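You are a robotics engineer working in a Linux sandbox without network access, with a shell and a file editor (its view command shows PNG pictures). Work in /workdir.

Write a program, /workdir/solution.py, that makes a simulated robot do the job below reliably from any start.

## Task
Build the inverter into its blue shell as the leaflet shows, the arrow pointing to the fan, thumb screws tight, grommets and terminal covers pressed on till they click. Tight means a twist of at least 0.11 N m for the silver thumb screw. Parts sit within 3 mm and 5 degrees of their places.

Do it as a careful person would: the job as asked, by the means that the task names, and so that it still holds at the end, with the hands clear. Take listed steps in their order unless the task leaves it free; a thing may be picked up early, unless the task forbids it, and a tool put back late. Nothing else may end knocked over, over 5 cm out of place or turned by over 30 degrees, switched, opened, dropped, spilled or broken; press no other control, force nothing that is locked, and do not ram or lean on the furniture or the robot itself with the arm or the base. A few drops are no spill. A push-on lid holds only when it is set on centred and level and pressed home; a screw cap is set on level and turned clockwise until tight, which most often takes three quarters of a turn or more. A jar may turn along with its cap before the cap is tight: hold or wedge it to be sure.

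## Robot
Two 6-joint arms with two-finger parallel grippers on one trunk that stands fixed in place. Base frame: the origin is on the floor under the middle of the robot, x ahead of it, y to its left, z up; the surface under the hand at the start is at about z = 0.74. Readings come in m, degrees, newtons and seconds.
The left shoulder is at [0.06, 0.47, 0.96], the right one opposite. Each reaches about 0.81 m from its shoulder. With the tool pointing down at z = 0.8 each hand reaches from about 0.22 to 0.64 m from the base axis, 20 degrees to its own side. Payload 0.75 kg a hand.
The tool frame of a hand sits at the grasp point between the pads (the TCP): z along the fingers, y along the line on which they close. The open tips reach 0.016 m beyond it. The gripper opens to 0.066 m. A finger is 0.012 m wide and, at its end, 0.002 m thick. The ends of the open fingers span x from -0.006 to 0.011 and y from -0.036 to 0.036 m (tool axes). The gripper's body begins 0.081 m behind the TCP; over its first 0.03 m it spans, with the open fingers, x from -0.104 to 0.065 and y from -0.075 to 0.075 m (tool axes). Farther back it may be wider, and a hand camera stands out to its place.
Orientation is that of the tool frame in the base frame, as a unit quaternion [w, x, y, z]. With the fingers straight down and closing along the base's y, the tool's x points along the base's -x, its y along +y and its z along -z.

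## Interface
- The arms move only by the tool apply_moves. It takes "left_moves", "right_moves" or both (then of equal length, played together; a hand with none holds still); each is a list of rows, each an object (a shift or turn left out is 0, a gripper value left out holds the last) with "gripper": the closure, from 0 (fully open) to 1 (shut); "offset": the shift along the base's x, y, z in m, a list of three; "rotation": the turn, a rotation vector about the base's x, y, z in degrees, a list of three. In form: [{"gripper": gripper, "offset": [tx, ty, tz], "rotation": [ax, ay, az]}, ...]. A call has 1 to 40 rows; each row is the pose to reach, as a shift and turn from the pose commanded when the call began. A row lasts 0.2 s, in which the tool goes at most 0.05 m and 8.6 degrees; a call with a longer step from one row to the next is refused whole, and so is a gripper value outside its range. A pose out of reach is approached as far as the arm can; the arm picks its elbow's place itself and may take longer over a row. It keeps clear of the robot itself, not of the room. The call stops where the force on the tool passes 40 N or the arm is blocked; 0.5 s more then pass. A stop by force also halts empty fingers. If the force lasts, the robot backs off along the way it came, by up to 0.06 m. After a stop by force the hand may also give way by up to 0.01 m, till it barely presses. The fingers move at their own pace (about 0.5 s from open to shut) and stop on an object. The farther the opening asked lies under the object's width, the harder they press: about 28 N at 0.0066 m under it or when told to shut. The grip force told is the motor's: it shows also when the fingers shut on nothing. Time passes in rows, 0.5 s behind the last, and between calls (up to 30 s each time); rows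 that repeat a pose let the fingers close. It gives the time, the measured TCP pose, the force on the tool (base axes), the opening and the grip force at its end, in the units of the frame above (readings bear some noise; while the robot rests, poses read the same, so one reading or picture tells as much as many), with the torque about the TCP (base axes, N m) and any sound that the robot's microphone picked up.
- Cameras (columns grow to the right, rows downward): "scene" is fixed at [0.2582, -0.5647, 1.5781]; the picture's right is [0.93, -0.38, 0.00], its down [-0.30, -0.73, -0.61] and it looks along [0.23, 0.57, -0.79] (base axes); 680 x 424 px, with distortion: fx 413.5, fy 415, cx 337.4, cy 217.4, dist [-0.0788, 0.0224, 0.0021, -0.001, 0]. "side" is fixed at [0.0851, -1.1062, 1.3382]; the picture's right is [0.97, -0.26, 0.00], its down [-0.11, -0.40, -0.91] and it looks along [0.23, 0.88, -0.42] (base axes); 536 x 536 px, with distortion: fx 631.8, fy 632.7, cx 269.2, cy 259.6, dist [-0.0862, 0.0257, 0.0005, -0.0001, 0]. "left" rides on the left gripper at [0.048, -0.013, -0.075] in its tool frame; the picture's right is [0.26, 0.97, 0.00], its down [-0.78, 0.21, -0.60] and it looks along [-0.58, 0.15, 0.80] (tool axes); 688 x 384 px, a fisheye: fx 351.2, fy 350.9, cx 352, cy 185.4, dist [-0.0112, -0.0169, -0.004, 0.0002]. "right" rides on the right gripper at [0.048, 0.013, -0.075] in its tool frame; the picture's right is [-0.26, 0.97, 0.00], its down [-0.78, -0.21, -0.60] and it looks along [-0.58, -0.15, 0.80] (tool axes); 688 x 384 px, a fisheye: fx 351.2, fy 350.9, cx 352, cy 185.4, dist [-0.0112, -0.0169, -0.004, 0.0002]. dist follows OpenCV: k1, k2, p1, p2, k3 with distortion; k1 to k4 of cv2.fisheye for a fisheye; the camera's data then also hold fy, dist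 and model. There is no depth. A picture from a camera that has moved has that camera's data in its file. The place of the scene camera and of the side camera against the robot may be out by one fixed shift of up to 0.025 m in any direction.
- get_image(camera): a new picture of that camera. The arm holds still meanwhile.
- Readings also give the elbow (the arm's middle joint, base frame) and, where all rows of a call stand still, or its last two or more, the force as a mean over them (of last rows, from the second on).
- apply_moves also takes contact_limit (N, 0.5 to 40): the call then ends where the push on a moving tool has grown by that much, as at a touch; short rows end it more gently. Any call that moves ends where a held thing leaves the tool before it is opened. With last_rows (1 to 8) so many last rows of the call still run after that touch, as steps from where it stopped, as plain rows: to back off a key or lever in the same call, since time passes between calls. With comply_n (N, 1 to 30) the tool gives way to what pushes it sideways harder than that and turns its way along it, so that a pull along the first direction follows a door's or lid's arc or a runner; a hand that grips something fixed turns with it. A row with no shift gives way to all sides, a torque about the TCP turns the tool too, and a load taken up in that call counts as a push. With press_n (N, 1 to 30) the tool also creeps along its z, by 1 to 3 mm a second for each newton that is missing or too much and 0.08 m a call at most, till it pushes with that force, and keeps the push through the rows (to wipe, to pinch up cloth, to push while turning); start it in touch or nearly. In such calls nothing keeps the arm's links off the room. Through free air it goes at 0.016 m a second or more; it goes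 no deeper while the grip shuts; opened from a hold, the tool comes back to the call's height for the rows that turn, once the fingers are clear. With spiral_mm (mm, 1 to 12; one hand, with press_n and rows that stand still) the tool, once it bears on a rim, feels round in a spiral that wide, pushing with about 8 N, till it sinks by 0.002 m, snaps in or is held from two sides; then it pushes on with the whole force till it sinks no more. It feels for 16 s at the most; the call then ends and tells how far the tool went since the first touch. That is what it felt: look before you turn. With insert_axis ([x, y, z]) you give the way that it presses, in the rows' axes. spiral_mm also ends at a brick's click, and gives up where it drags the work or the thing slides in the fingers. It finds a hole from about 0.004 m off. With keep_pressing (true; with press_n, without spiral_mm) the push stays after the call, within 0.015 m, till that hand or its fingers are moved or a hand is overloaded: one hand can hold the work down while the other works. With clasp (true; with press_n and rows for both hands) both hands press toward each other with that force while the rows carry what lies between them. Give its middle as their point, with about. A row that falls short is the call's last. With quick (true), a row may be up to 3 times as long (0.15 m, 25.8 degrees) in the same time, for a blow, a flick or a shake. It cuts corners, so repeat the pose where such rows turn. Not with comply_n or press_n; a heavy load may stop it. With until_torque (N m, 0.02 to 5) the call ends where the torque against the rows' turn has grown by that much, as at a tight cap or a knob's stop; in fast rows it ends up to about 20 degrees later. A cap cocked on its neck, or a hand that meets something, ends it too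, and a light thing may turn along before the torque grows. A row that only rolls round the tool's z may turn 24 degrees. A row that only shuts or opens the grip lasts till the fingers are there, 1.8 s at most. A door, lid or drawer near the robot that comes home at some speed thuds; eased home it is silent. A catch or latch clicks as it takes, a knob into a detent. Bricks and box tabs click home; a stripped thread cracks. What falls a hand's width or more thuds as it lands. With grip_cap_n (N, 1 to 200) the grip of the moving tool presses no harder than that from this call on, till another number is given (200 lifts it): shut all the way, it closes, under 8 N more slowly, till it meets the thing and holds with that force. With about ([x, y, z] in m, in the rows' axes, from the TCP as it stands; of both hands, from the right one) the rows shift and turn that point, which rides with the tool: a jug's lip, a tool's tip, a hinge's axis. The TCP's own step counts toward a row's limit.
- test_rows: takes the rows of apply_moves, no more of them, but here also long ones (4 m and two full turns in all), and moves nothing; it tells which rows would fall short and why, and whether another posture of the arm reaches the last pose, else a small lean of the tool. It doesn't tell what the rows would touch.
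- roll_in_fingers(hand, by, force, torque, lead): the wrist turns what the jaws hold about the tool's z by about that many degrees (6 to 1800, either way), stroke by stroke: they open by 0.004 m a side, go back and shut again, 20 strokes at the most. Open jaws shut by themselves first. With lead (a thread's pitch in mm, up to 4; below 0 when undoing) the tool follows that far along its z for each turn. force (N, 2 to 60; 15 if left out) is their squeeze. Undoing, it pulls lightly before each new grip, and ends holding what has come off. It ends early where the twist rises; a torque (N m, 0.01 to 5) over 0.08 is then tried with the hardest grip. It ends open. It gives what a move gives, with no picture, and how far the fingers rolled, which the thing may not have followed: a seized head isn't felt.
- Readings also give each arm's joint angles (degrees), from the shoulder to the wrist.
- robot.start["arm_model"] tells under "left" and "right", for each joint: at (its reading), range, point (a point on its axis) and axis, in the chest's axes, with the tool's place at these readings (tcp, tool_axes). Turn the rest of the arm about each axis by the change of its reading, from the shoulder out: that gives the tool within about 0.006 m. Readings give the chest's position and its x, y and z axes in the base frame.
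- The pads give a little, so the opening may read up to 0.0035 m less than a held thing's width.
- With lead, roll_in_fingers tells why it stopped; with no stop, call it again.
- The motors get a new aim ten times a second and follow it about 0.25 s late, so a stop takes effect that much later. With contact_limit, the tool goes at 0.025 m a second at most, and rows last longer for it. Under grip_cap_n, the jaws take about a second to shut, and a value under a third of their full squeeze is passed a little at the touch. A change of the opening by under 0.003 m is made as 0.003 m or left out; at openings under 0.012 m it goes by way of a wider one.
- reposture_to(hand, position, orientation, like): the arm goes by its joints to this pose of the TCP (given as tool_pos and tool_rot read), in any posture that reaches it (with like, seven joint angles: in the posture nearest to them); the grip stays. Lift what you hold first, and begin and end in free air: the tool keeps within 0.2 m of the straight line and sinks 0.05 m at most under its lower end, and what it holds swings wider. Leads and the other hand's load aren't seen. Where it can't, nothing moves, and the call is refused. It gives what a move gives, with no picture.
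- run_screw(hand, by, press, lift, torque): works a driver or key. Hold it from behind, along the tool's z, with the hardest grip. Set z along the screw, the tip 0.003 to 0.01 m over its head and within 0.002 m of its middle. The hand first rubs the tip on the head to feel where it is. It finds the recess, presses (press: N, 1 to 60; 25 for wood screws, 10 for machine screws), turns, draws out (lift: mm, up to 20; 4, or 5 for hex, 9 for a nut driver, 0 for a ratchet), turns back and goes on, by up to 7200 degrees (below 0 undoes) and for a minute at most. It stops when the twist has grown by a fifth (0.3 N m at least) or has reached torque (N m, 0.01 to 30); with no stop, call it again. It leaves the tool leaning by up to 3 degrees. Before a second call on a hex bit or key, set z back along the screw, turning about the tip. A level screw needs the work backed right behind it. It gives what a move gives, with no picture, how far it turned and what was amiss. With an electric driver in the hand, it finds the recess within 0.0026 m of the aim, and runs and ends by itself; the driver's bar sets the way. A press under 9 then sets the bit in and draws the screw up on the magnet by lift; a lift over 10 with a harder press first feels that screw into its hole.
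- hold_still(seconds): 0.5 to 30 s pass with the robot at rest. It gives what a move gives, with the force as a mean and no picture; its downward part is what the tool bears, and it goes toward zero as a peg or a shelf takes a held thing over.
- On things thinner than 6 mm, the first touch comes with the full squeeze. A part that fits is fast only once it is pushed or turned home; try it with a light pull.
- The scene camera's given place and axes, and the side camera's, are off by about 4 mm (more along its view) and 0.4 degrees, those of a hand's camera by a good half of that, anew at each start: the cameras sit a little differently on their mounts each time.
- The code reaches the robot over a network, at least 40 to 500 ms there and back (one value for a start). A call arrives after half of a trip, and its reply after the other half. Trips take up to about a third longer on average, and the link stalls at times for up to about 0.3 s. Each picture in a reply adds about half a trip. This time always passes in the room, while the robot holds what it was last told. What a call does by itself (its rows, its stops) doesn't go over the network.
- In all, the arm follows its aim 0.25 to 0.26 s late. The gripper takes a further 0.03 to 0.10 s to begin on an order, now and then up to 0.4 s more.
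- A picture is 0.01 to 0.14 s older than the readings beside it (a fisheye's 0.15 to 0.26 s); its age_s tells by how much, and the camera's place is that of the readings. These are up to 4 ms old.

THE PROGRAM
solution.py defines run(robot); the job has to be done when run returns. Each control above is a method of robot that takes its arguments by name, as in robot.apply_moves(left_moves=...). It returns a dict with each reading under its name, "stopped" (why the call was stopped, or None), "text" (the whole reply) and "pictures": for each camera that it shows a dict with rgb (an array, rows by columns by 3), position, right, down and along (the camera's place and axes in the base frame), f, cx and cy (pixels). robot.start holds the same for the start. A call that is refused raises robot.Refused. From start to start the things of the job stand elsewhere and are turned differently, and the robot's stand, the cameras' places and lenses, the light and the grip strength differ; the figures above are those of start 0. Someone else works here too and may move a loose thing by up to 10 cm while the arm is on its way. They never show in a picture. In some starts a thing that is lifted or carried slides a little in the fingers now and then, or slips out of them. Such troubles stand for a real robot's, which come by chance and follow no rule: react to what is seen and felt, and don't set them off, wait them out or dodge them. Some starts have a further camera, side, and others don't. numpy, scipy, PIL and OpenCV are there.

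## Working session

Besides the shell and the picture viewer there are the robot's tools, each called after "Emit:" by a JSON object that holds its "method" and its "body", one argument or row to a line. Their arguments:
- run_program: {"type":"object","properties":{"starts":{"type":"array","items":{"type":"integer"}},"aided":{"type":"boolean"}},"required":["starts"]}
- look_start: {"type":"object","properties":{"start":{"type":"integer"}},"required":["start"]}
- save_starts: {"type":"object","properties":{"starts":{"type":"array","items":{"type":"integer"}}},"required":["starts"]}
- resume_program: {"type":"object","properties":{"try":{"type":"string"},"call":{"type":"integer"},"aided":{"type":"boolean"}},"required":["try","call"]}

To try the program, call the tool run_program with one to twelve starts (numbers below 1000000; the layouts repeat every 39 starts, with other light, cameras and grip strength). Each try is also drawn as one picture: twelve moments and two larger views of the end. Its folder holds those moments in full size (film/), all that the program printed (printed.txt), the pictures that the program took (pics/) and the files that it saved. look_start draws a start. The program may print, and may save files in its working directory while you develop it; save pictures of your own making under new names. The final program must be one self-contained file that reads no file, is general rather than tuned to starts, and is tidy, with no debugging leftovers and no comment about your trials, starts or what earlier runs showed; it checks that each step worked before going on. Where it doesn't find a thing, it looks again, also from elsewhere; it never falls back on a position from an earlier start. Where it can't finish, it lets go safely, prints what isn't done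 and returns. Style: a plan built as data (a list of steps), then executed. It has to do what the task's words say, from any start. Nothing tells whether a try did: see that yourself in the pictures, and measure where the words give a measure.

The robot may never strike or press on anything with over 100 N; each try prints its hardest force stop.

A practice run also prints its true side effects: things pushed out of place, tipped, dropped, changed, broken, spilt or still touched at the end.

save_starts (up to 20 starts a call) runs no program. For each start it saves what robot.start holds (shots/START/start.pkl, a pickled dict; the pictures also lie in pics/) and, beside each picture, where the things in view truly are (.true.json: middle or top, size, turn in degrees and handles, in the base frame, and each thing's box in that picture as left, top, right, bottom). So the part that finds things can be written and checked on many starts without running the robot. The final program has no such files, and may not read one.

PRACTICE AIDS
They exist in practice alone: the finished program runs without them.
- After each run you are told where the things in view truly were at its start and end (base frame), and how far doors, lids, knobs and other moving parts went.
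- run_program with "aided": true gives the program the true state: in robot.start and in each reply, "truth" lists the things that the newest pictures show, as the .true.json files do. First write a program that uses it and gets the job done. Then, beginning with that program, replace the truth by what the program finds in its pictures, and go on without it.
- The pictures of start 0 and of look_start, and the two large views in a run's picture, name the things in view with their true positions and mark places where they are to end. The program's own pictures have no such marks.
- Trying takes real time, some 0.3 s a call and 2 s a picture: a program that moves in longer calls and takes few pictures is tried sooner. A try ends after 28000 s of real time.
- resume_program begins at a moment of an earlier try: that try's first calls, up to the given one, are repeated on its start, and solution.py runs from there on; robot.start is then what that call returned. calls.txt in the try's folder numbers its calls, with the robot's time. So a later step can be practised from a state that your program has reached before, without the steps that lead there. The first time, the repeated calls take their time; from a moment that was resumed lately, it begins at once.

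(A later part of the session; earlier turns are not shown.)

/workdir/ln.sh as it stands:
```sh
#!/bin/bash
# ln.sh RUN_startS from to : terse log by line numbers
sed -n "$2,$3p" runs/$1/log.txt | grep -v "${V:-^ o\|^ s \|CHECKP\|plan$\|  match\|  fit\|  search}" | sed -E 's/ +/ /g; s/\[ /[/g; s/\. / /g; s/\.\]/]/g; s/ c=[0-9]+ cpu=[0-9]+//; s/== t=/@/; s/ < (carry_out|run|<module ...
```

```bash
cd /workdir && for s in 115 99 103 91; do f=runs/047_start$s/log.txt; a=$(grep -n "take up\[" $f | head -1 | cut -d: -f1); b=$(awk -v a=$a 'NR>a && /TROUBLE/ {print NR; exit}' $f); echo "#### $s $a $b"; V="CHECKP\|plan$" W=150 ./ln.sh 047_start$s $a $((b+1)) | head -75; done
```

```text
#### 115 551 576
@1490 take up[369 -208 761] y106 t0 right tilt 0 w 41.6 q [41 27.3 106.6 0.8 45.7 -66.2]
 o207 r up:0.89/0.3 low:0.59/0.9 rack:0.51/0.7 fan:0.55/0.7 blk:0.93/0.5 scr0:0.68/0.5 | 
 o208 r up:0.93/0.2 low:0.69/0.4 rack:0.42/0.4 fan:0.48/0.3 blk:0.75/0.3 scr0:0.66/0.3 | 
 s n=1 left=0.58 [0.2 -0.6 0 -0.1 -0.2 -0.1]
 shut 41.5 [0.3 -0.5 0 -0.1 -0.1 -0.2] up[369 -208 761] y106 t0 true[368 -205 761] y106 t0
 o209 r up:0.98/0.2 low:0.73/0.5 rack:0.44/0.5 fan:0.38/0.6 blk:0.90/0.4 scr0:0.67/0.5 | 
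 inhand 41.5 [0.5 0 -0.1 -0.2 -0.2 0 ]
@1513 bring up to bench [375 -125 740] q [48.1 36.6 88.9 0.7 54.4 -43 ]
 o210 r up:0.96/0.1 low:0.52/0.6 strip:0.99/0.7 board:0.36/0.6 rack:0.41/0.5 fan:0.60/0.5 scr0:0.73/0.6 gro0:0.85/0.5 | 
 o211 r up:0.96/0.1 low:0.58/0.5 strip:0.99/0.5 fan:0.74/0.5 scr0:0.61/0.3 gro0:0.92/0.5 | board:0.00(20) rack:0.37(124)
 s n=1 left=0.85 [-1.4 -0.4 3.4 0 0.2 0.2]
 entered 0.0 [-2 0.2 0.4 0.1 0.3 0.4] F [-0.6 1.3 -2.5] gap 41.5
 o212 r up:0.97/0.0 low:0.74/0.2 strip:0.98/0.2 fan:0.65/0.1 scr0:0.60/0.3 gro0:0.87/0.2 | board:0.00(18) rack:0.33(124)
 sunk True [-2 0.2 0.5 0.1 0.2 0.4] F [-0.6 1.3 -2.5] gap 41.5
 o213 r up:0.95/2.6 low:0.63/0.3 strip:0.99/0.3 rack:0.40/0.2 fan:0.69/0.2 scr0:0.58/0.2 gro0:0.92/0.2 | board:0.14(219)
 result up True [-2.4 -0.2 0.2 -0.1 0 0.5] true[374 -124 761] y91 t0
@1530 take up[375 -127 761] y91 t0 left tilt 30 w 41.6 q [57.4 62.6 43.6 19.3 50.8 135.7]
 o214 l up:0.98/1.6 low:0.59/0.8 rack:0.96/0.9 | 
 o215 l up:0.98/0.1 rack:0.68/0.3 | 
 s n=0 left=0.80 [-0.6 -0.8 0 0 0 0.1]
 shut 41.5 [-1.4 -1 0.5 -0.3 0.2 0 ] up[375 -128 761] y91 t0 true[374 -124 761] y91 t0
 o216 l up:0.96/0.5 rack:0.61/0.1 | 
 inhand 41.5 [-1.9 -0.1 0.8 0.1 0.8 -0.1]
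@1551 bring up to seat [510.1 99.6 770.1] q [48.8 46.4 69.4 -33.4 56.3 -101.2]
 !! 1553.3 stopped in row 4 (left hand)
 TROUBLE ('the left hand was stopped in row 4 (left hand)',) @ play < steer < go < travel < approach < insert < set_in
 o217 l up:0.86/4.2 rack:0.62/1.3 scr1:0.59/1.7 | 
#### 99 530 571
@1243 take up[298 -189 762] y94 t0 right tilt -30 w 41.6 q [34.4 19.5 129.8 68 30.2 -115.5]
 o193 r up:0.98/8.6 low:0.49/6.8 strip:0.79/5.4 board:0.60/6.8 rack:0.47/5.8 fan:0.31/5.6 scr3:0.59/3.7 | blk:0.11(92)
 o194 r up:0.98/0.5 low:0.77/1.7 strip:0.84/1.7 board:0.68/1.7 rack:0.51/1.0 fan:0.64/1.5 scr3:0.50/1.3 | blk:0.12(48)
 s n=1 left=0.34 [0.3 -0.3 -0.2 -0.1 -0.2 0.3]
 shut 41.6 [0.3 -0.2 -0.2 -0.1 -0.2 0.3] up[299 -193 762] y95 t0 true[303 -192 761] y-86 t0
 o195 r up:0.92/0.4 low:0.72/1.3 strip:0.81/1.3 rack:0.59/1.1 fan:0.73/1.2 | board:0.16(164) blk:0.13(38)
 inhand 41.6 [0.2 0.2 0.7 0.3 -0.2 -0.3]
@1264 bring up to seat [390.5 80.8 770.3] q [53.8 50.9 60.3 18.2 43.8 -27.9]
 o196 r up:0.94/0.1 strip:0.66/1.8 | 
 o197 r up:0.95/0.1 strip:0.65/0.8 | 
 s n=2 left=0.75 [0.2 -0.3 2.1 -0.4 -0.2 0.1]
 o198 r up:0.96/0.1 strip:0.67/0.5 | 
 s n=6 left=1.12 [0.8 -0.6 2.2 -0.3 0 0 ]
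 entered 0.029 [-0.8 1.1 27.5 0 0.4 0.2] F [-4.3 -7 -3.3] gap 41.6
 rub 2 from 26.9 [-5.9 0.3 15.7 0.3 1.2 0.1] F [-2.3 -5.2 -1.2] gap 41.6
 o199 r up:0.99/0.9 strip:0.67/0.1 | 
 sunk True [-3.6 -0.5 4.4 -1.1 1.9 0.1] F [-0.4 -2.2 -3.1] gap 41.6
 o200 r up:0.98/0.1 strip:0.72/0.2 | 
 s n=3 left=0.99 [0.2 -0.3 2.2 0.3 0 0.1]
 o201 r up:0.99/0.0 strip:0.74/0.2 | 
 s n=6 left=1.32 [-0.1 0.2 2 0.6 0.3 0.1]
 entered 0 [-0.2 -0.1 0.7 0.5 0.3 0.1] F [-0.9 -0.7 -4.7] gap 41.6
 o202 r up:0.97/0.0 strip:0.73/0.1 | 
 sunk True [-0.3 -0.1 0.8 0.5 0.4 0.1] F [-0.9 -0.7 -4.7] gap 41.6
 o203 r up:0.90/4.6 low:0.90/4.6 strip:0.72/0.6 | gro1:0.22(32)
 result up True [-0.3 0 0.3 0.4 0.6 0.1] TO[3.9 1 1.6] y0 t1
 o204 l up:0.60/8.5 low:0.98/4.6 stand:0.93/2.2 scr1:0.46/1.3 gro1:0.93/4.2 | 
 bore [1.8 0.4] expected [-4 -0.6] a9 d139
 o205 l up:0.88/1.0 low:0.97/1.2 strip:0.61/0.4 rack:0.76/0.9 fan:0.97/2.8 scr2:0.48/0.2 gro0:0.80/2.4 | blk:0.18(66) scr3:0.30(46) gro2:0.38(16)
 bore [2 0.2] expected [-4.1 -0.3] a6 d138
@1332 take up[390 79 791] y75 t0 right tilt -30 w 41.6 q [54.1 50.2 61.6 17.6 42.3 -27 ]
 o206 r up:0.90/0.9 low:0.86/0.8 strip:0.68/1.9 | gro1:0.20(35)
 o207 r up:0.97/0.8 low:1.00/0.7 strip:0.73/0.6 | 
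 s n=0 left=0.88 [-0.7 -0.9 -0.1 0.1 -0.2 0 ]
 shut 41.6 [-0.4 -0.2 0.1 0.1 -0.3 0.1] up[390 79 791] y75 t0 true[394 83 792] y-105 t1
 s n=1 left=1.05 [-0.3 -0.1 -1 0.4 0 0.1]
 o208 l up:0.83/5.3 low:0.97/2.0 stand:1.00/0.7 rack:0.80/3.5 scr1:0.75/0.9 gro1:0.93/1.5 | strip:0.39(18)
 bore [1.2 0.2] expected [-4.6 -0.6] a10 d140
 o209 l up:0.82/1.4 low:0.95/0.8 strip:0.65/0.6 rack:0.78/0.9 fan:0.93/0.9 gro0:0.87/0.9 | blk:0.18(93) scr2:0.38(60) scr3:0.30(46) gro2:0.00(13)
 o210 l up:0.78/1.3 low:0.96/0.5 strip:0.48/0.6 rack:0.78/0.8 fan:0.97/0.6 scr2:0.65/0.6 gro1:0.64/0.7 gro3:0.85/0.6 | scr3:0.00(18)
 o211 l up:0.87/0.5 low:0.96/0.5 strip:0.59/0.4 rack:0.70/0.9 fan:0.96/0.7 gro0:0.81/0.7 | blk:0.17(76) scr2:0.44(72) scr3:0.14(43) gro2:0.53(17)
 TROUBLE ("the upper shell's holes are not to be seen",) @ lid_offsets < true_lid
 o212 l low:0.83/0.5 strip:0.69/0.3 up:0.86/0.4 rack:0.70/1.1 gro3:0.88/0.5 | scr2:0.44(152) gro0:0.50(18) gro2:0.42(43)
#### 103 501 576
@1235 take up[377 -230 761] y75 t0 right tilt 30 w 41.6 q [44.3 42.4 84.1 -11.9 80 -24 ]
 o183 r up:0.98/0.9 low:0.91/1.1 red:0.96/0.9 blk:0.90/0.9 | 
 o184 r up:0.95/0.2 blk:0.99/0.3 | 
 s n=0 left=0.96 [-0.7 -0.2 -0.8 0 -0.1 -0.2]
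 shut 41.5 [-0.8 -0.2 -0.6 0 0 -0.2] up[377 -230 761] y75 t0 true[379 -227 761] y-104 t0
 o185 r up:0.98/0.3 blk:0.91/0.1 | 
 inhand 41.5 [-0.2 0.2 1 -0.1 0 0 ]
@1254 bring up to seat [462.8 40.7 770.1] q [44.2 56.8 49 29.1 55.3 121.4]
 o186 r up:0.98/0.1 strip:0.91/1.5 | scr2:0.29(73)
 o187 r up:0.98/1.4 strip:1.00/0.3 | scr2:0.34(58)
 s n=4 left=1.23 [0 0.5 3.2 0.3 0 0.2]
 o188 r up:0.97/0.1 strip:1.00/1.1 | scr2:0.13(60)
 s n=1 left=0.73 [-0.2 0.6 3.2 0.3 -0.1 0.1]
 entered 0.029 [0 -0.6 31.3 -0.1 -0.3 0.3] F [1.9 0.3 -2.4] gap 41.5
 o189 r up:0.83/1.4 low:0.97/0.3 strip:0.94/0.2 | 
 sunk True [0.5 -1.1 3.6 -0.5 2 0 ] F [-6.4 -7.2 -4.5] gap 41.5
 o190 r up:0.89/0.1 low:0.95/0.2 strip:0.98/0.3 | 
 s n=6 left=1.07 [0.2 0 1.3 0.2 0.1 0 ]
 o191 r up:0.88/0.0 low:1.00/0.2 strip:0.94/0.2 | 
 s n=7 left=1.24 [-1 0.8 2.4 -0.2 0.1 -0.1]
 entered 0 [-0.7 0 0.3 -0.4 0.1 0.1] F [8.1 8.6 -3 ] gap 41.5
 o192 r up:0.83/0.0 low:0.97/0.5 strip:0.95/0.7 | 
 sunk True [-0.3 -0.3 0.3 -0.4 0 0.2] F [8.1 8.6 -3 ] gap 41.5
 o193 r up:0.78/2.1 low:0.96/1.5 strip:1.00/1.2 rack:1.00/1.5 fan:0.93/1.3 | 
 result up True [-1 -1 0.2 0.8 -0.3 0.9] TO[1.1 0.9 0.6] y-1 t0
 o194 l up:0.72/0.6 low:0.90/0.6 strip:0.99/0.4 stand:0.81/0.4 rack:0.94/1.1 scr1:0.59/0.3 scr2:0.49/0.3 gro2:0.95/0.5 | 
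 bore [-0.6 -0.6] expected [-1 -0.4] a8 d138
 o195 r up:0.91/1.3 low:0.98/1.3 strip:0.97/1.8 rack:0.69/1.2 fan:0.65/1.1 red:0.97/1.6 blk:1.00/1.3 scr0:0.52/1.0 scr3:0.65/1.4 gro0:0.89/1.2 | 
 bore [-0.8 -0.6] expected [-1 -0.1] a8 d141
@1328 take up[462 41 791] y-88 t0 right tilt 30 w 41.6 q [44.1 56.9 48.7 29.7 55.7 121.2]
 o196 r up:0.85/0.4 low:0.90/0.5 strip:0.99/0.5 rack:0.81/0.4 fan:0.93/0.4 gro2:0.55/0.6 gro3:0.63/0.4 | 
 o197 r up:0.96/0.6 low:1.00/0.6 strip:1.00/0.9 | 
 s n=0 left=0.59 [-0.5 -0.5 0.5 0 0.1 -0.2]
 shut 41.5 [-0.3 -0.4 0.6 0 0.1 -0.2] up[462 42 791] y-88 t0 true[462 45 791] y92 t0
 s n=1 left=0.99 [-0.2 -0.2 -1 -0.3 0 -0.1]
 o198 l up:0.71/0.7 low:0.95/0.3 strip:1.00/0.3 scr1:0.49/0.3 scr2:0.50/0.3 gro2:0.95/0.3 | 
 bore [-0.4 -0.4] expected [-0.5 0.1] a8 d139
 o199 r up:0.96/1.4 low:0.99/1.2 strip:0.97/1.5 rack:0.73/1.4 fan:0.67/1.1 red:0.99/1.7 blk:1.00/1.5 scr0:0.62/0.9 scr3:0.68/1.2 gro0:0.83/1.3 | 
 bore [-1.2 -1.4] expected [-0.5 -0.3] a7 d140
@1362 take up[462 42 791] y-88 t0 right tilt 30 w 41.6 q [44.2 56.9 48.8 29.5 55.4 121.5]
 o200 r up:0.83/0.8 low:0.89/0.4 strip:0.97/0.7 rack:0.84/0.5 fan:0.93/0.5 gro2:0.55/0.6 gro3:0.69/0.6 | 
 o201 r up:0.97/0.3 low:0.94/0.3 strip:0.97/0.7 | 
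 s n=3 left=0.93 [-0.3 0.4 -0.7 0.5 0 0.2]
 shut 41.5 [-0.4 0.3 -0.6 0.5 0.2 0.3] up[463 41 791] y-88 t0 true[462 44 791] y92 t0
 s n=1 left=1.09 [0 -0.2 -1.1 -0.4 -0.2 0.1]
 o202 l up:0.61/0.4 low:0.97/0.4 strip:0.99/0.4 scr1:0.57/0.4 scr2:0.56/0.4 gro2:0.96/0.4 | 
 bore [0 0] expected [0.1 0.6] a8 d140
 o203 r up:0.81/1.1 low:0.97/0.8 strip:0.97/0.9 rack:0.67/1.2 fan:0.70/0.9 red:0.99/1.4 scr0:0.65/0.8 scr3:0.74/0.8 gro0:0.84/1.0 | 
 bore [-0.2 -1.6] expected [0.2 0.3] a8 d138
@1400 take up[462 41 791] y-88 t0 right tilt 30 w 41.6 q [44.2 56.6 49.3 29.5 55.2 121.6]
 o204 r up:0.68/1.3 low:0.95/1.1 strip:0.99/1.1 rack:1.00/1.1 fan:0.91/0.9 gro3:0.86/1.0 | 
 o205 r up:0.65/0.5 low:0.89/0.7 strip:0.97/0.7 gro3:0.73/0.8 | 
 s n=1 left=0.47 [0.2 0.5 0 0.3 -0.3 -0.1]
 shut 41.8 [-0.8 -0.5 0.6 0.4 -0.2 -0.2] up[461 41 792] y-87 t2 true[463 44 791] y92 t0
 s n=6 left=1.43 [0.4 -0.2 -1.1 1 0.3 0.1]
 o206 l up:0.74/2.2 low:0.90/1.0 strip:1.00/0.6 scr1:0.50/0.3 scr2:0.57/0.4 gro2:0.97/0.7 | out:0.00(37)
 bore [1.4 0.6] expected [1.4 0.4] a8 d138
 o207 r up:0.94/1.0 low:0.98/1.2 strip:0.97/1.2 rack:0.71/1.2 red:0.97/1.3 blk:1.00/1.2 scr0:0.61/1.0 scr3:0.72/1.1 gro0:0.88/1.2 | fan:0.12(26)
 bore [2.2 -1.2] expected [2.4 -1.3] a8 d140
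@1442 take up[462 39 791] y-88 t0 right tilt 30 w 41.6 q [44.1 56.3 49.8 29.5 55 121.4]
 o208 r up:0.87/0.6 low:0.92/0.6 strip:1.00/0.4 rack:0.94/1.4 fan:0.68/1.1 gro3:0.57/1.0 | gro2:0.53(30)
 o209 r up:0.97/0.4 low:0.99/0.4 strip:0.94/0.6 | 
 s n=0 left=0.94 [0.9 -0.5 0.6 -0.2 0.1 0.4]
 shut 41.5 [1 -0.2 1 -0.1 0.2 0.5] up[463 39 791] y-88 t0 true[462 42 791] y92 t0
 s n=5 left=1.49 [-0.2 -0.4 0.3 0.2 0.3 0.3]
 o210 l up:0.71/1.4 low:0.94/0.5 strip:1.00/0.3 scr1:0.62/0.3 scr2:0.58/0.3 gro2:0.94/0.3 | 
 bore [0.2 -0.8] expected [0.2 -1.1] a7 d140
 o211 r up:0.99/0.8 low:0.98/0.9 strip:0.95/0.9 rack:0.71/1.0 red:0.99/1.1 scr0:0.62/0.7 scr3:0.73/0.7 gro0:0.88/1.0 | fan:0.10(30)
 bore [-0.4 -2 ] expected [0.6 -1.1] a8 d137
@1480 take up[461 41 791] y-88 t0 right tilt 30 w 41.6 q [44.2 56.5 49.4 29.5 55.2 121.4]
 o212 r up:0.85/1.3 low:0.91/1.3 strip:0.97/1.4 rack:1.00/1.1 fan:0.63/1.3 gro3:0.57/1.4 | gro2:0.50(20)
 o213 r up:0.99/0.5 low:0.97/0.6 strip:0.98/0.7 | 
 s n=0 left=0.66 [-0.1 0.2 0.5 0 0.1 0 ]
 shut 41.5 [-0.1 0 0.5 -0.1 0 0 ] up[462 40 791] y-88 t0 true[461 43 791] y93 t0
 s n=2 left=0.51 [0.1 -0.2 0.3 0.1 -0.2 0.1]
#### 91 739 814
@2197 take up[453 -266 762] y97 t0 right tilt 30 w 41.6 q [14.7 33.1 103.8 38.1 48.1 68 ]
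 o284 r up:0.98/1.6 | rack:0.19(90)
 o285 r up:0.96/0.1 | rack:0.21(86)
 s n=0 left=0.09 [0 0.1 0 0 0.1 0.1]
 shut 41.6 [0 0.2 0 0 0.1 0.1] up[453 -266 762] y-83 t0 true[452 -268 761] y97 t0
 o286 r up:0.93/0.5 | rack:0.28(105)
 inhand 41.6 [0.4 0.1 0 0 0.1 -0.1]
@2221 bring up to seat [462.7 18.4 770.4] q [46 50.7 61.6 20.7 46.7 129.7]
 o287 r up:0.93/0.1 strip:0.94/1.2 | 
 o288 r up:0.88/0.0 strip:0.97/0.4 | 
 s n=5 left=1.17 [-1 0.5 2.3 -0.3 0.1 -0.1]
 o289 r up:0.93/0.1 strip:0.96/0.6 | 
 s n=1 left=0.57 [-0.7 0.4 2.8 -0.4 0.2 -0.1]
 entered 0.029 [1.3 0.3 26.1 -0.6 -0.3 -0.3] F [1.4 2.1 -5.1] gap 41.6
 o290 r up:0.84/0.0 low:1.00/0.1 strip:1.00/0.2 | 
 sunk True [2.4 -1.2 2.9 -0.2 -0.5 0.1] F [-6.1 -6.9 -6.9] gap 41.6
 o291 r up:0.77/0.0 low:1.00/0.2 strip:0.99/0.2 | 
 s n=6 left=1.40 [-0.6 1.1 4.2 0.3 0.2 0.2]
 o292 r up:0.82/0.0 low:0.92/0.3 strip:0.99/0.3 | 
 s n=1 left=0.67 [-0.3 0.3 2.1 0 0 -0.2]
 entered 0 [-0.9 0.6 0.7 0.1 0 -0.2] F [-1.9 -1 -3.5] gap 41.6
 o293 r up:0.86/0.0 low:0.96/0.1 strip:1.00/0.2 | 
 sunk True [-0.8 0.7 0.7 0.1 0 -0.2] F [-1.9 -1 -3.5] gap 41.6
 o294 r up:0.80/0.9 low:0.90/0.8 strip:0.90/0.9 rack:0.84/0.6 fan:1.00/0.6 gro1:0.58/1.0 | scr2:0.00(21) scr3:0.00(27) gro2:0.28(29)
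 result up True [-1.5 0.7 0 -0.1 0 -0.2] TO[1.1 -0.9 0.6] y0 t0
 o295 l up:0.81/0.5 low:0.87/0.3 strip:0.99/0.3 stand:0.84/0.3 scr1:0.78/0.3 gro1:0.99/0.2 | 
 bore [-1.6 0.8] expected [-1.5 0.9] a9 d139
 o296 r up:0.95/0.4 low:0.93/0.4 strip:0.72/0.6 rack:0.58/0.6 fan:0.94/0.5 red:0.75/0.7 blk:0.97/0.7 scr0:0.66/0.6 scr3:0.73/0.7 gro0:0.86/0.5 gro2:0.
 bore [-1.4 0.2] expected [-1.4 0.3] a8 d140
@2298 take up[463 20 791] y-97 t0 right tilt 30 w 41.6 q [46 50.9 61.3 20.8 46.6 129.8]
 o297 r up:0.84/1.2 low:0.94/1.0 strip:0.90/1.2 rack:0.55/1.1 fan:0.94/1.0 gro1:0.61/1.2 | scr2:0.08(39) scr3:0.03(36) gro2:0.18(28)
 o298 r up:0.92/0.1 low:0.99/0.1 strip:0.92/0.3 | rack:0.38(16)
 s n=2 left=0.73 [-0.7 0 0.4 -0.2 0.5 0.3]
 shut 41.6 [-0.4 -0.1 0.5 -0.2 0.4 0.3] up[463 20 792] y-97 t0 true[464 18 791] y82 t0
 s n=1 left=1.03 [0 0 -1 0.1 -0.1 0 ]
 o299 l up:0.76/0.6 low:1.00/0.3 strip:0.99/0.5 stand:0.89/0.6 scr1:0.81/0.5 gro1:0.98/0.4 | 
 bore [-0.2 -1.8] expected [0.1 0 ] a8 d137
 o300 r up:0.95/0.4 low:0.98/0.6 strip:0.74/0.9 rack:0.64/0.3 fan:0.94/0.4 red:0.72/0.4 blk:0.97/0.6 scr0:0.60/0.7 scr3:0.70/0.5 gro0:0.86/0.3 | 
 bore [2.8 2.8] expected [0.3 -0.5] a8 d140
@2341 take up[463 17 792] y-96 t0 right tilt 30 w 41.6 q [45.5 50.9 61.5 21.6 47.4 127.5]
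 o301 r up:0.72/2.9 low:0.96/0.9 strip:0.88/1.2 rack:0.78/0.5 fan:0.86/0.7 red:1.00/0.8 | scr2:0.42(78) gro2:0.00(16)
 o302 r up:0.78/1.4 low:0.97/0.5 strip:0.92/0.8 rack:0.44/0.7 | 
 s n=0 left=0.66 [-0.6 -0.7 -0.1 -0.1 0 0 ]
 shut 41.6 [-0.7 -0.9 0.1 -0.2 -0.1 0 ] up[461 19 792] y-97 t1 true[463 17 791] y82 t0
 s n=7 left=1.16 [0.1 0.2 0.1 0.5 0.5 0.2]
 o303 l up:0.77/0.6 low:1.00/0.4 strip:0.99/0.4 stand:0.93/0.3 scr1:0.86/0.3 gro1:0.93/0.3 | 
 bore [-0.2 -0.6] expected [-0.5 -0.2] a8 d138
 o304 r up:0.93/1.0 low:0.96/1.4 strip:0.75/1.5 rack:0.56/1.2 blk:0.98/1.2 scr0:0.65/1.3 scr3:0.77/1.2 gro0:0.90/1.3 | fan:0.18(33) red:0.19(21)
 bore [-0.4 -1 ] expected [-0.3 -1.4] a8 d141
@2391 take up[462 19 791] y-97 t0 right tilt 30 w 41.6 q [46 50.6 62 21 46.5 129.6]
 o305 r up:0.83/1.5 low:0.95/1.2 strip:0.89/1.6 fan:1.00/0.8 scr2:0.50/1.5 gro1:0.58/1.6 | rack:0.00(16) scr3:0.29(34) gro2:0.00(18)
 o306 r up:0.98/0.4 low:0.97/0.4 strip:0.90/0.4 | 
 s n=1 left=1.02 [-1 0.7 -0.7 0.4 0 0 ]
 shut 41.6 [-1.5 0.4 -0.5 0.4 0 0 ] up[462 19 792] y-97 t0 true[462 17 791] y82 t0
 s n=11 left=1.91 [0.6 0.2 0.1 -0.4 0.3 0.1]
 o307 l up:0.81/1.1 low:1.00/0.2 strip:0.99/0.3 stand:0.89/0.2 scr1:0.77/0.3 gro1:0.94/0.2 | 
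 bore [0.8 -0.6] expected [0.9 -0.3] a8 d138
 o308 r up:0.95/0.4 low:0.95/0.7 strip:0.71/0.8 rack:0.60/0.5 red:0.83/0.6 blk:0.98/0.6 scr0:0.72/0.7 scr3:0.67/0.6 gro0:0.91/0.5 | fan:0.16(31)
 bore [0.2 -1.8] expected [0.9 -0.4] a8 d137
@2449 take up[461 18 792] y-98 t0 right tilt 30 w 41.6 q [46 50.4 62.5 21 46.1 129.7]
 o309 r up:0.84/1.5 low:0.88/0.9 strip:0.88/1.0 fan:0.54/0.7 gro1:0.56/1.1 | scr2:0.37(38) scr3:0.03(36) gro2:0.18(22)
 o310 r up:0.98/0.5 low:0.93/0.4 strip:0.90/0.6 | 
 s n=3 left=0.34 [-0.3 0.2 -0.3 0.1 0 0.4]
 shut 41.6 [-0.7 -0.1 -0.1 0.1 0.3 0.5] up[462 18 792] y-97 t0 true[462 16 791] y82 t0
 s n=8 left=1.28 [0.4 -0.3 -0.9 0.1 0.2 0 ]
 o311 l up:0.79/2.0 low:1.00/0.5 strip:1.00/0.5 stand:0.87/0.5 scr1:0.73/0.5 gro1:1.00/0.4 | 
 bore [1.4 -0.4] expected [1.5 0.1] a9 d139
 o312 r up:0.99/0.6 low:0.97/0.6 strip:0.76/1.1 rack:0.62/0.6 fan:0.31/0.6 red:0.53/1.0 blk:0.97/1.1 scr0:0.64/1.1 scr3:0.73/1.0 gro0:0.89/0.3 | 
 bore [1 -1.4] expected [1.8 -0.9] a7 d138
@2504 take up[461 17 792] y-98 t0 right tilt 30 w 41.6 q [46 50.2 62.7 20.9 45.9 129.7]
 o313 r up:0.81/1.3 low:0.92/0.9 strip:0.88/1.0 fan:0.82/0.7 scr2:0.62/0.9 scr3:0.51/0.7 gro1:0.66/1.1 | gro2:0.14(22)
 o314 r up:0.95/0.3 low:1.00/0.3 strip:0.90/0.4 | 
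 s n=0 left=0.57 [0.1 0.6 -0.5 -0.2 0 -0.2]
 shut 41.6 [-0.2 0.4 -0.1 0 0 -0.1] up[462 17 792] y-97 t0 true[462 15 791] y82 t0
 s n=8 left=1.05 [0.3 0 -0.3 0.3 0.2 0.2]
```

```bash
cd /workdir && cat src/d_fit.py | sed -n 1,141p; sed -n 1,273p src/e_parts.py | grep -n -i -A14 "^UPPER\|^LOWER"
```

```text
# ---------------------------------------------------------------- fitting a shape to a picture

Edges = namedtuple("Edges", "points normals targets weights bold")
Fit = namedtuple("Fit", "T cover seen spread")


def in_sight(view, P, hidden_by):
    """Which of some points in the camera's frame show in the picture, given (shape, pose) pairs there that may hide them."""
    uv = view.pixels(P)
    seen = (P[:, 2] > 0.01) & ((uv > 3) & (uv < view.size - 4)).all(axis=1)
    for other, T in hidden_by:
        seen &= other.cast(inv(T)[:3, 3], unit(P) @ T[:3, :3])[0] > np.linalg.norm(P, axis=1) - MM
    return seen


def changes(colour):
    """How fast the colour changes along lines of pixels, where that is at a peak, and by what part of a pixel the peak lies off."""
    change = np.linalg.norm(colour[:, 2:] - colour[:, :-2], axis=2)
    before, here, after = change[:, :-2], change[:, 1:-1], change[:, 2:]
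    return here * (here >= before) * (here > after), np.clip(0.5 * (after - before) / np.maximum(2 * here - before - after, 1e-6), -0.5, 0.5)


def find_rim(view, face, seen_as, reach, hidden_by=()):
    """Find a face's rim as the first edge that is met from its plain side."""
    P = apply(seen_as, face.rim)
    uv = view.pixels(P)
    along, spokes = (np.roll(uv, -1, axis=0) - np.roll(uv, 1, axis=0)) / 2, uv - uv.mean(axis=0)
    normals = unit(along[:, ::-1] * (1, -1))
    sizes = (spokes * normals).sum(axis=1)
    normals *= np.sign(sizes)[:, None] * (-1 if face.hole else 1)
    steps = np.arange(-int(np.clip(0.8 * np.abs(sizes).min() + 20 * face.hole, 3, reach + 5)), reach + 4)
    line = uv[:, None] + steps[:, None] * normals[:, None]
    peaks, fine = changes(np.mean([view.sample(view.colour, line + k * along[:, None]) for k in (-1, 0, 1)], axis=0))
    peaks *= peaks > np.maximum(view.grain + 0.02, 0.15 * peaks.max(axis=1, keepdims=True))
    first = np.arange(len(uv)), (peaks > 0).argmax(axis=1)
    targets = uv + (steps[2:-2][first[1]] + fine[first])[:, None] * normals
    keep = in_sight(view, P, hidden_by)
    return Edges(face.rim[keep], normals[keep], targets[keep], np.tanh(peaks[first] / 0.1)[keep], np.ones(keep.sum(), bool))


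def find_edges(view, shape, seen_as, reach, hidden_by=()):
    """Search `reach` pixels to both sides of each visible edge of a shape, whose pose in the camera's frame is `seen_as`."""
    eye = inv(seen_as)[:3, 3]
    index = shape.outline(eye)
    P = apply(seen_as, shape.samples[index, :3])
    uv = view.pixels(P)
    along = view.pixels(P + 0.1 * MM * shape.samples[index, 3:6] @ seen_as[:3, :3].T) - uv
    normals = unit(along[:, ::-1] * (1, -1))
    keep = in_sight(view, P, hidden_by)
    if keep.any():
        keep[keep] = view.sample(view.clear, uv[keep])[0] > 0
    index, uv, normals = index[keep], uv[keep], normals[keep]
    if not len(index):
        return Edges(P[:0], normals, uv, np.zeros(0), np.zeros(0, bool))

    (far_a, a, face_a), (far_b, b, face_b) = (
        shape.cast(eye, view.rays(uv + side * normals) @ seen_as[:3, :3]) for side in (-1.5, 1.5))
    paint_a, paint_b = shape.paints[a], shape.paints[b]
    bold = paint_a != paint_b
    creased = (a >= 0) & ((face_a * face_b).sum(axis=1) < 0.85) & (reach <= 2)
    keep = bold | creased
    index, uv, normals, paint_a, paint_b, bold = (x[keep] for x in (index, uv, normals, paint_a, paint_b, bold))
    if not len(index):
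        return Edges(P[:0], normals, uv, np.zeros(0), bold)

    steps = np.arange(-reach - 2, reach + 3)
    line = uv[:, None] + steps[:, None] * normals[:, None]
    faint = shape.paints[0] == "silver"
    colour = np.mean([view.sample(view.colour, line + k * normals[:, None, ::-1] * (1, -1)) for k in ((-2, 0, 2) if faint else (0,))], axis=0)
    clear = view.sample(view.clear, line) > 0
    peaks, fine = changes(colour)
    score = np.tanh((peaks - 1.5 * view.grain) / 0.05 if faint else peaks / 0.12) * ((peaks > 0) & clear[:, :-4] & clear[:, 4:])
    if faint:
        outward = (np.int8(paint_b == "") - (paint_a == ""))[:, None]
        score *= 1 - 0.6 * np.abs(outward) * view.sample(view.shows("silver"), line[:, 2:-2] + 6 * (outward * normals)[:, None]) / 255
    for paint in set(paint_a[bold]) | set(paint_b[bold]):
        if paint:
            like = likeness(paint, colour)
            for own, other, inner, outer in ((paint_a, paint_b, like[:, :-4], like[:, 4:]), (paint_b, paint_a, like[:, 4:], like[:, :-4])):
                rows = bold & (own == paint)
                score[rows] *= inner[rows]
                rows &= (other == "") & (paint not in ("silver", "any"))
                score[rows] *= 1 - 0.85 * outer[rows]
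    best = (score * np.exp(-0.5 * (steps[2:-2] / (reach + 0.5)) ** 2)).argmax(axis=1)
    pick = np.arange(len(index)), best
    targets = uv + (steps[2:-2][best] + fine[pick])[:, None] * normals
    weights = np.where(score[pick] > 0.12, score[pick], 0) * np.where(bold, 1.0, 0.3)
    return Edges(shape.samples[index, :3], normals, targets, weights, bold)


def edge_misfit(view, seen_as, edges):
    """How far each edge lies off in pixels, and how that changes with a twist of the shape."""
    P = apply(seen_as, edges.points)
    uv = view.pixels(P)
    pull = np.stack([((view.pixels(P + 1e-5 * axis) - uv) * edges.normals).sum(axis=1)
                     for axis in seen_as[:3, :3].T], axis=1) / 1e-5
    return ((edges.targets - uv) * edges.normals).sum(axis=1), np.c_[pull, np.cross(edges.points, pull)]


def fit_shape(view, shape, guess, spread, reaches=(14, 10, 6, 4, 2, 2), hidden_by=(), start=None):
    """Fit a shape's pose (base frame) to a picture, given a guess and its covariance in the shape's frame."""
    to_camera = inv(view.T)
    hidden_by = [(other, to_camera @ T) for other, T in hidden_by]
    expected = to_camera @ guess
    seen_as = expected if start is None else to_camera @ start
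    prior = information = np.linalg.inv(spread)
    cover, seen, round_face = 0, 0, isinstance(shape, Face)
    for reach in reaches:
        edges = (find_rim if round_face else find_edges)(view, shape, seen_as, reach, hidden_by)
        seen = int(edges.bold.sum())
        if (edges.weights > 0).sum() < 6:
            return Fit(view.T @ seen_as, 0.0, seen, spread)
        for scale in (max(0.5, reach / 2), max(0.5, reach / 4), max(0.5, reach / 6)):
            miss, J = edge_misfit(view, seen_as, edges)
            w = edges.weights / (1 + (miss / scale) ** 2) ** 2 / (1 + scale ** 2)
            information = prior + J.T @ (w[:, None] * J)
            step = np.linalg.solve(information, J.T @ (w * miss) - prior @ twist(inv(expected) @ seen_as))
            seen_as = seen_as @ untwist(step)
        cover = float(((np.abs(miss) < max(1.0 + 0.3 * round_face, reach / 3)) & (edges.weights > 0) & edges.bold).sum()) / max(seen, 1)
    return Fit(view.T @ seen_as, cover, seen, np.linalg.inv(information))


def find_bore(view, hole, expected):
    """Where the bore of a brass post lies under a hole of the upper shell: a shift from the pose of the hole's mouth."""
    step, eye = 0.2 * MM, apply(inv(hole), view.T[:3, 3])
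    grid = np.stack(np.meshgrid(*[np.arange(-20, 21) * step] * 2, [0], indexing="ij"), -1)[:, :, 0]
    centres = grid[6:-6, 6:-6].reshape(-1, 1, 1, 3)

    def within(radius, depth, centre=0):
        return np.clip(0.5 + (radius * MM - np.linalg.norm((grid - depth * MM * eye / eye[2] - centre)[..., :2], axis=-1)) / step, 0, 1)

    window, blur = within(2.6, 0) * within(2.6, 2), norm(eye) / view.f[0] / step
    layers = np.stack(np.broadcast_arrays(window * (within(4.27, 2, centres) - within(2, 2, centres)), window, within(2.6, 0), 1.0), 1)
    layers = gaussian_filter(layers, (0, 0, blur, blur)).reshape(len(centres), 4, -1)
    red = view.sample(view.colour, view.project(apply(hole, grid)))[..., 0].ravel()
    shades = np.linalg.solve(layers @ layers.transpose(0, 2, 1) + 1e-3 * np.eye(4), (layers @ red)[..., None])
    miss = np.hypot(((shades * layers).sum(axis=1) - red).std(axis=1), 0.01) + (shades[:, 0, 0] < 0)
    astray = np.linalg.norm((centres[:, 0, 0] - apply(inv(hole), expected))[:, :2], axis=1)
    return centres[np.argmin(30 * np.log(miss) + np.log1p((astray / MM) ** 2)), 0, 0]
243:LOWER = Kind("lower shell", lower_shell(), [resting(0, 0, 44)], 0.35,
244-             lifting(0.27, wall_pinches(0, 44.5, 0) + wall_pinches(0, -44.5, 0) + wall_pinches(-27, -44.5, 0.3) + wall_pinches(36, 44.5, 0.5)),
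245-             marks=([(-20, -60, 8.6)], 14, "yellow"))
246:UPPER = Kind("upper shell", upper_shell(), [resting(0, 0, 44)], 0.35, lifting(0.1, pinches((0, 0, 42), (Y,), 41.6, 8, spare=14)), sides=2)
247-BOARD = Kind("circuit board", circuit_board(), [resting(0, 0, 36)], 0.1,
248-             lifting(0.2, pinches((-22.5, -3.2, 47.4), (X, -X), 43.7, 17)), least=0.25)
249-LINER = Kind("liner", liner(), [resting(0, 0, 36, 6, 0.5), resting(0, 16, 36, 6, 0.5)], 0.4,
250-             [g for x in (0, -30, 30) for tilt in (0, 15, -15)
251-              for g in pinches((x, 33.6, 4), (Y, -Y), 0.8, 3.5, (tilt,), 11, abs(x) / 60 + abs(tilt) / 10, True)], sides=2)
252-PAD = Kind("thermal pad", pad(),
253-           [resting(0, 1.5, 24, 3, 6), resting(0, 17.5, 24, 2, 3), resting(45, 11, 24, 3, 12), resting(80, 13, 24, 3, 12)], 0.25,
254-           pinches((0, 0, 1.5), (Y,), 20, 3.4, shallow=True)
255-           + pinches((0, 0, 0), (X,), 60, 1.2, TILTS + (45, -45), cost=1.0, shallow=True)
256-           + pinches((0, 0, 0), (X,), 60, 2, (60, -60, 75, -75, 90, -90), cost=2.0), sides=2, faces=2)
257-FAN = Kind("fan end", fan_end(), [resting(0, 3, 24, 1, 2)], 0.35, plate_pinches(6.1, 16.6, 30), least=0.3)
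258-OUTLET = Kind("outlet end", outlet_end(), [resting(0, 3, 24, 1, 2)], 0.3, plate_pinches(6.55, 24.1, 32), least=0.3,
259-              fallen=(resting(-16.8, 0.3, 24, 0.5, 2),))
260-GROMMET = Kind("grommet", grommet(), [resting(0, 12.7, 1, 2.5, 1), resting(80, 7.5, 16, 1.5, 15)], 0.3,
```

```bash
cd /workdir && grep -n -A22 "^def upper_shell\|^def lower_shell" src/e_parts.py; grep -n -A12 "^def fan_end\|^def outlet_end" src/e_parts.py; f=runs/047_start115/log.txt;  V="CHECKP\|plan$" W=150 ./ln.sh 047_start115 577 602; cat see.py | head -20
```

```text
42:def lower_shell():
43-    """Origin under the middle; the arrow lies on the flange at -y and points to -x."""
44-    solids = [box((-118, 118), (-46, 46), (0, 2), "blue"), box((-48.1, 8.3), (-68.1, -51.8), (8.5, 8.6), "yellow")]
45-    for a in (1, -1):
46-        solids += [box((-118, 118), (a * 43, a * 46), (0, 29.6), "blue"), box((-95, 95), (a * 46, a * 72), (0, 8.5), "blue"),
47-                   box((-85, 85), (a * 36.2, a * 43), (0, 4.9), "blue"), box((a * 85, a * 87.7), (-43, 43), (0, 10.1), "blue")]
48-    for a, b in CORNERS:
49-        solids += [lathe((a * 101, b * 37.5, 0), [(2, 4.27), (58.8, 4.27)], "any", sides=12),
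50-                   lathe((a * 101, b * 37.5, 0), [(58.8, 4.27), (59, 4.27)], "brass", sides=12),
51-                   lathe((a * 101, b * 37.5, 0), [(59, 2.0), (59.1, 2.0)], "any", sides=12),
52-                   lathe((a * 70, b * 61, 0), [(8.5, 4.0), (8.6, 4.0)], "any", sides=12),
53-                   box((a * 115.5, a * 118), (b * 39.9, b * 43), (0, 29.6), "blue"),
54-                   box((a * 107.7, a * 110.3), (b * 39.9, b * 43), (0, 29.6), "blue")]
55-    return Shape(solids, 2.0)
56-
57-
58:def upper_shell():
59-    solids = [box((-118, 118), (-46, 46), (28.9, 30.9), "blue")]
60-    solids += [box((-118, 118), (a * 43, a * 46), (0, 28.9), "blue") for a in (1, -1)]
61-    solids += [box((-73, 73), (y - 0.8, y + 0.8), (30.9, 42), "blue") for y in (-20, -12, -4, 4, 12, 20)]
62-    solids += [lathe((a * 101, b * 37.5, 0), [(30.9, 2.6), (31, 2.6)], "any", sides=12) for a, b in CORNERS]
63-    return Shape(solids, 2.0)
64-
65-
66-def fan_end():
67-    """Origin in the middle of the plate's lower edge; +y is inward, the red terminal at +x."""
68-    solids = [box((-42.5, 42.5), (-1, 1), (0, 55), "black"), box((-19.4, 19.4), (1, 14.4), (5, 42.3), "black"),
69-              lathe((0, 0, 22), [(-2.2, 18), (-1, 18)], "any", axis=1, sides=12, drawn=False)]
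70-    for x, paint in ((27.1, "red"), (-27.1, "black")):
71-        solids += [lathe((x, 0, 42), [(-1, 7.1), (-22.5, 6.8), (-24, 5.3)], paint, axis=1, sides=16, crease=60),
72-                   lathe((x, 0, 42), [(1, 4.3), (8.8, 4.3)], "brass", axis=1, sides=8, crease=60)]
73-    return Shape(solids, 1.5)
74-
75-
76-def outlet_end():
77-    """Origin in the middle of the plate's lower edge; +y is inward."""
78-    return Shape([box((-42.5, 42.5), (-1, 1), (0, 55), "black"), box((-33.1, 20.1), (-5.5, -1), (2.7, 49.1), "black"),
79-                  box((-30.8, -9.4), (1, 18.6), (5.3, 45.9), "black"), box((-3.7, 17.6), (1, 18.6), (5.3, 45.9), "black"),
80-                  box((22.6, 30), (-4.4, -1), (28.5, 45.4), "red"), box((22.1, 30.5), (1, 5.9), (28.5, 45.4), "black")], 1.5)
66:def fan_end():
67-    """Origin in the middle of the plate's lower edge; +y is inward, the red terminal at +x."""
68-    solids = [box((-42.5, 42.5), (-1, 1), (0, 55), "black"), box((-19.4, 19.4), (1, 14.4), (5, 42.3), "black"),
69-              lathe((0, 0, 22), [(-2.2, 18), (-1, 18)], "any", axis=1, sides=12, drawn=False)]
70-    for x, paint in ((27.1, "red"), (-27.1, "black")):
71-        solids += [lathe((x, 0, 42), [(-1, 7.1), (-22.5, 6.8), (-24, 5.3)], paint, axis=1, sides=16, crease=60),
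72-                   lathe((x, 0, 42), [(1, 4.3), (8.8, 4.3)], "brass", axis=1, sides=8, crease=60)]
73-    return Shape(solids, 1.5)
74-
75-
76:def outlet_end():
77-    """Origin in the middle of the plate's lower edge; +y is inward."""
78-    return Shape([box((-42.5, 42.5), (-1, 1), (0, 55), "black"), box((-33.1, 20.1), (-5.5, -1), (2.7, 49.1), "black"),
79-                  box((-30.8, -9.4), (1, 18.6), (5.3, 45.9), "black"), box((-3.7, 17.6), (1, 18.6), (5.3, 45.9), "black"),
80-                  box((22.6, 30), (-4.4, -1), (28.5, 45.4), "red"), box((22.1, 30.5), (1, 5.9), (28.5, 45.4), "black")], 1.5)
81-
82-
83-def circuit_board():
84-    """Origin on the bench under the middle; the heat sink is at -x, +y."""
85-    solids = [box((-84, 84), (-41.1, 41.1), (1.5, 3.1), "green"), box((-54.9, 10.9), (18.85, 40.8), (27.3, 47.5), "white"),
86-              box((-54.9, 10.9), (18.85, 22), (3.1, 27.3), "white", drawn=False),
87-              box((-44.4, -0.7), (-10.3, 4), (47.1, 47.4), "yellow"), box((-44.1, -1), (-10.3, 4), (3.1, 47.1), "black", drawn=False),
88-              box((-44.4, -44.1), (-10.3, 4), (7, 47.4), "yellow"), box((-1, -0.7), (-10.3, 4), (7, 47.4), "yellow"),
 o217 l up:0.86/4.2 rack:0.62/1.3 scr1:0.59/1.7 | 
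 o218 l up:0.87/0.1 rack:0.62/0.3 scr1:0.59/0.3 | 
 s n=4 left=1.18 [-0.2 0.3 1.1 0 0.5 -0.1]
 o219 l up:0.68/0.1 low:1.00/3.0 rack:0.59/0.3 scr1:0.67/0.5 | 
 s n=10 left=3.87 [-0.2 2.7 5.3 0.8 0.7 0.1]
 entered 0.029 [0.9 1.8 28.9 0.4 0.3 -0.1] F [-3.6 4.7 -6.2] gap 41.5
 rub 2 from 28.4 [1.1 -1.2 19.1 -0.3 -0.3 -0.1] F [-1.6 0.3 -1.6] gap 41.5
 o220 l up:0.76/3.7 low:1.00/0.4 rack:0.63/0.8 scr1:0.58/0.2 | 
 sunk True [-4.2 1.5 5.6 0.5 -0.9 -0.1] F [1.5 0.7 -5.4] gap 41.5
 o221 l up:0.76/0.0 low:1.00/0.1 rack:0.64/0.0 scr1:0.57/0.1 | 
 s n=7 left=1.52 [-0.3 1.7 4.3 1 0 0 ]
 o222 l up:0.75/0.0 low:1.00/0.0 rack:0.62/0.1 scr1:0.54/0.2 | 
 s n=2 left=0.86 [-0.5 1 3.5 1.1 0 0.1]
 entered 0 [-0.7 1.1 0.9 1.1 0.1 0.1] F [5.8 -6 -2.5] gap 41.5
 o223 l up:0.77/0.2 low:1.00/0.1 rack:0.63/0.1 scr1:0.52/0.2 | 
 sunk True [-0.5 1 1.1 1 -0.6 0.1] F [5.8 -6 -2.5] gap 41.5
 o224 l up:0.88/2.0 low:1.00/0.5 strip:0.75/0.6 rack:0.69/0.6 fan:0.56/0.7 scr1:0.55/0.8 | 
 result up True [-2.1 1.8 0.7 -0.9 -0.8 -0.6] TO[3.9 -0.9 1.6] y0 t1
 TROUBLE ('the upper shell does not sit right',) @ check_fit < true_lid
 o225 l low:0.95/0.6 strip:0.92/0.8 up:0.50/1.0 rack:0.71/1.4 fan:0.85/0.5 gro1:0.71/0.7 gro2:0.90/0.7 gro3:0.95/0.8 | scr1:0.39(31) gro0:0.50(16)
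 located low[509 102 770] y13 t0 -> low[508 102 770] y13 t0 true[505 106 769] y13 t0
@1640 review pad
 o226 l low:0.68/0.6 strip:0.94/0.5 up:0.73/0.6 stand:0.90/1.6 rack:0.73/0.3 fan:0.76/0.4 scr1:0.53/1.0 gro2:0.98/0.6 | scr2:0.37(49)
 o227 l low:0.71/0.7 strip:0.90/0.1 up:0.71/0.8 stand:0.80/0.2 rack:0.66/0.2 fan:0.69/0.7 scr1:0.49/0.1 gro2:0.91/0.7 | scr2:0.37(49)
"""see.py RUN n n n ... [z=scale] [c=x0,y0,x1,y1] [b] -> v/see.png"""
from dev import *
a=sys.argv[2:]; opt=dict(x.split('=') for x in a if '=' in x); z=float(opt.get('z',1)); ims=[]; run=sys.argv[1]
for x in a:
    if ':' in x: run,x=x.split(':')
    if not x.isdigit(): continue
    v=ob(run,int(x)); im=drawn(v,z,'b' in a)
    if 'c' in opt: x0,y0,x1,y1=[int(float(c)*z) for c in opt['c'].split(',')]; im=np.ascontiguousarray(im[y0:y1,x0:x1])
    cv2.putText(im,f'{v.n} {v.note[:24]}',(4,14),0,.45,(255,255,255),1); ims.append(im)
k=max(1,min(len(ims),1500//ims[0].shape[1])); ims+=[ims[0]*0]*(-len(ims)%k); cv2.imwrite('v/see.png',np.vstack([np.hstack(ims[i:i+k]) for i in range(0,len(ims),k)]))
```

```bash
cd /workdir && python see.py 047_start99 198 203 204 205 z=1.05 b
```

```text
(no output)
```

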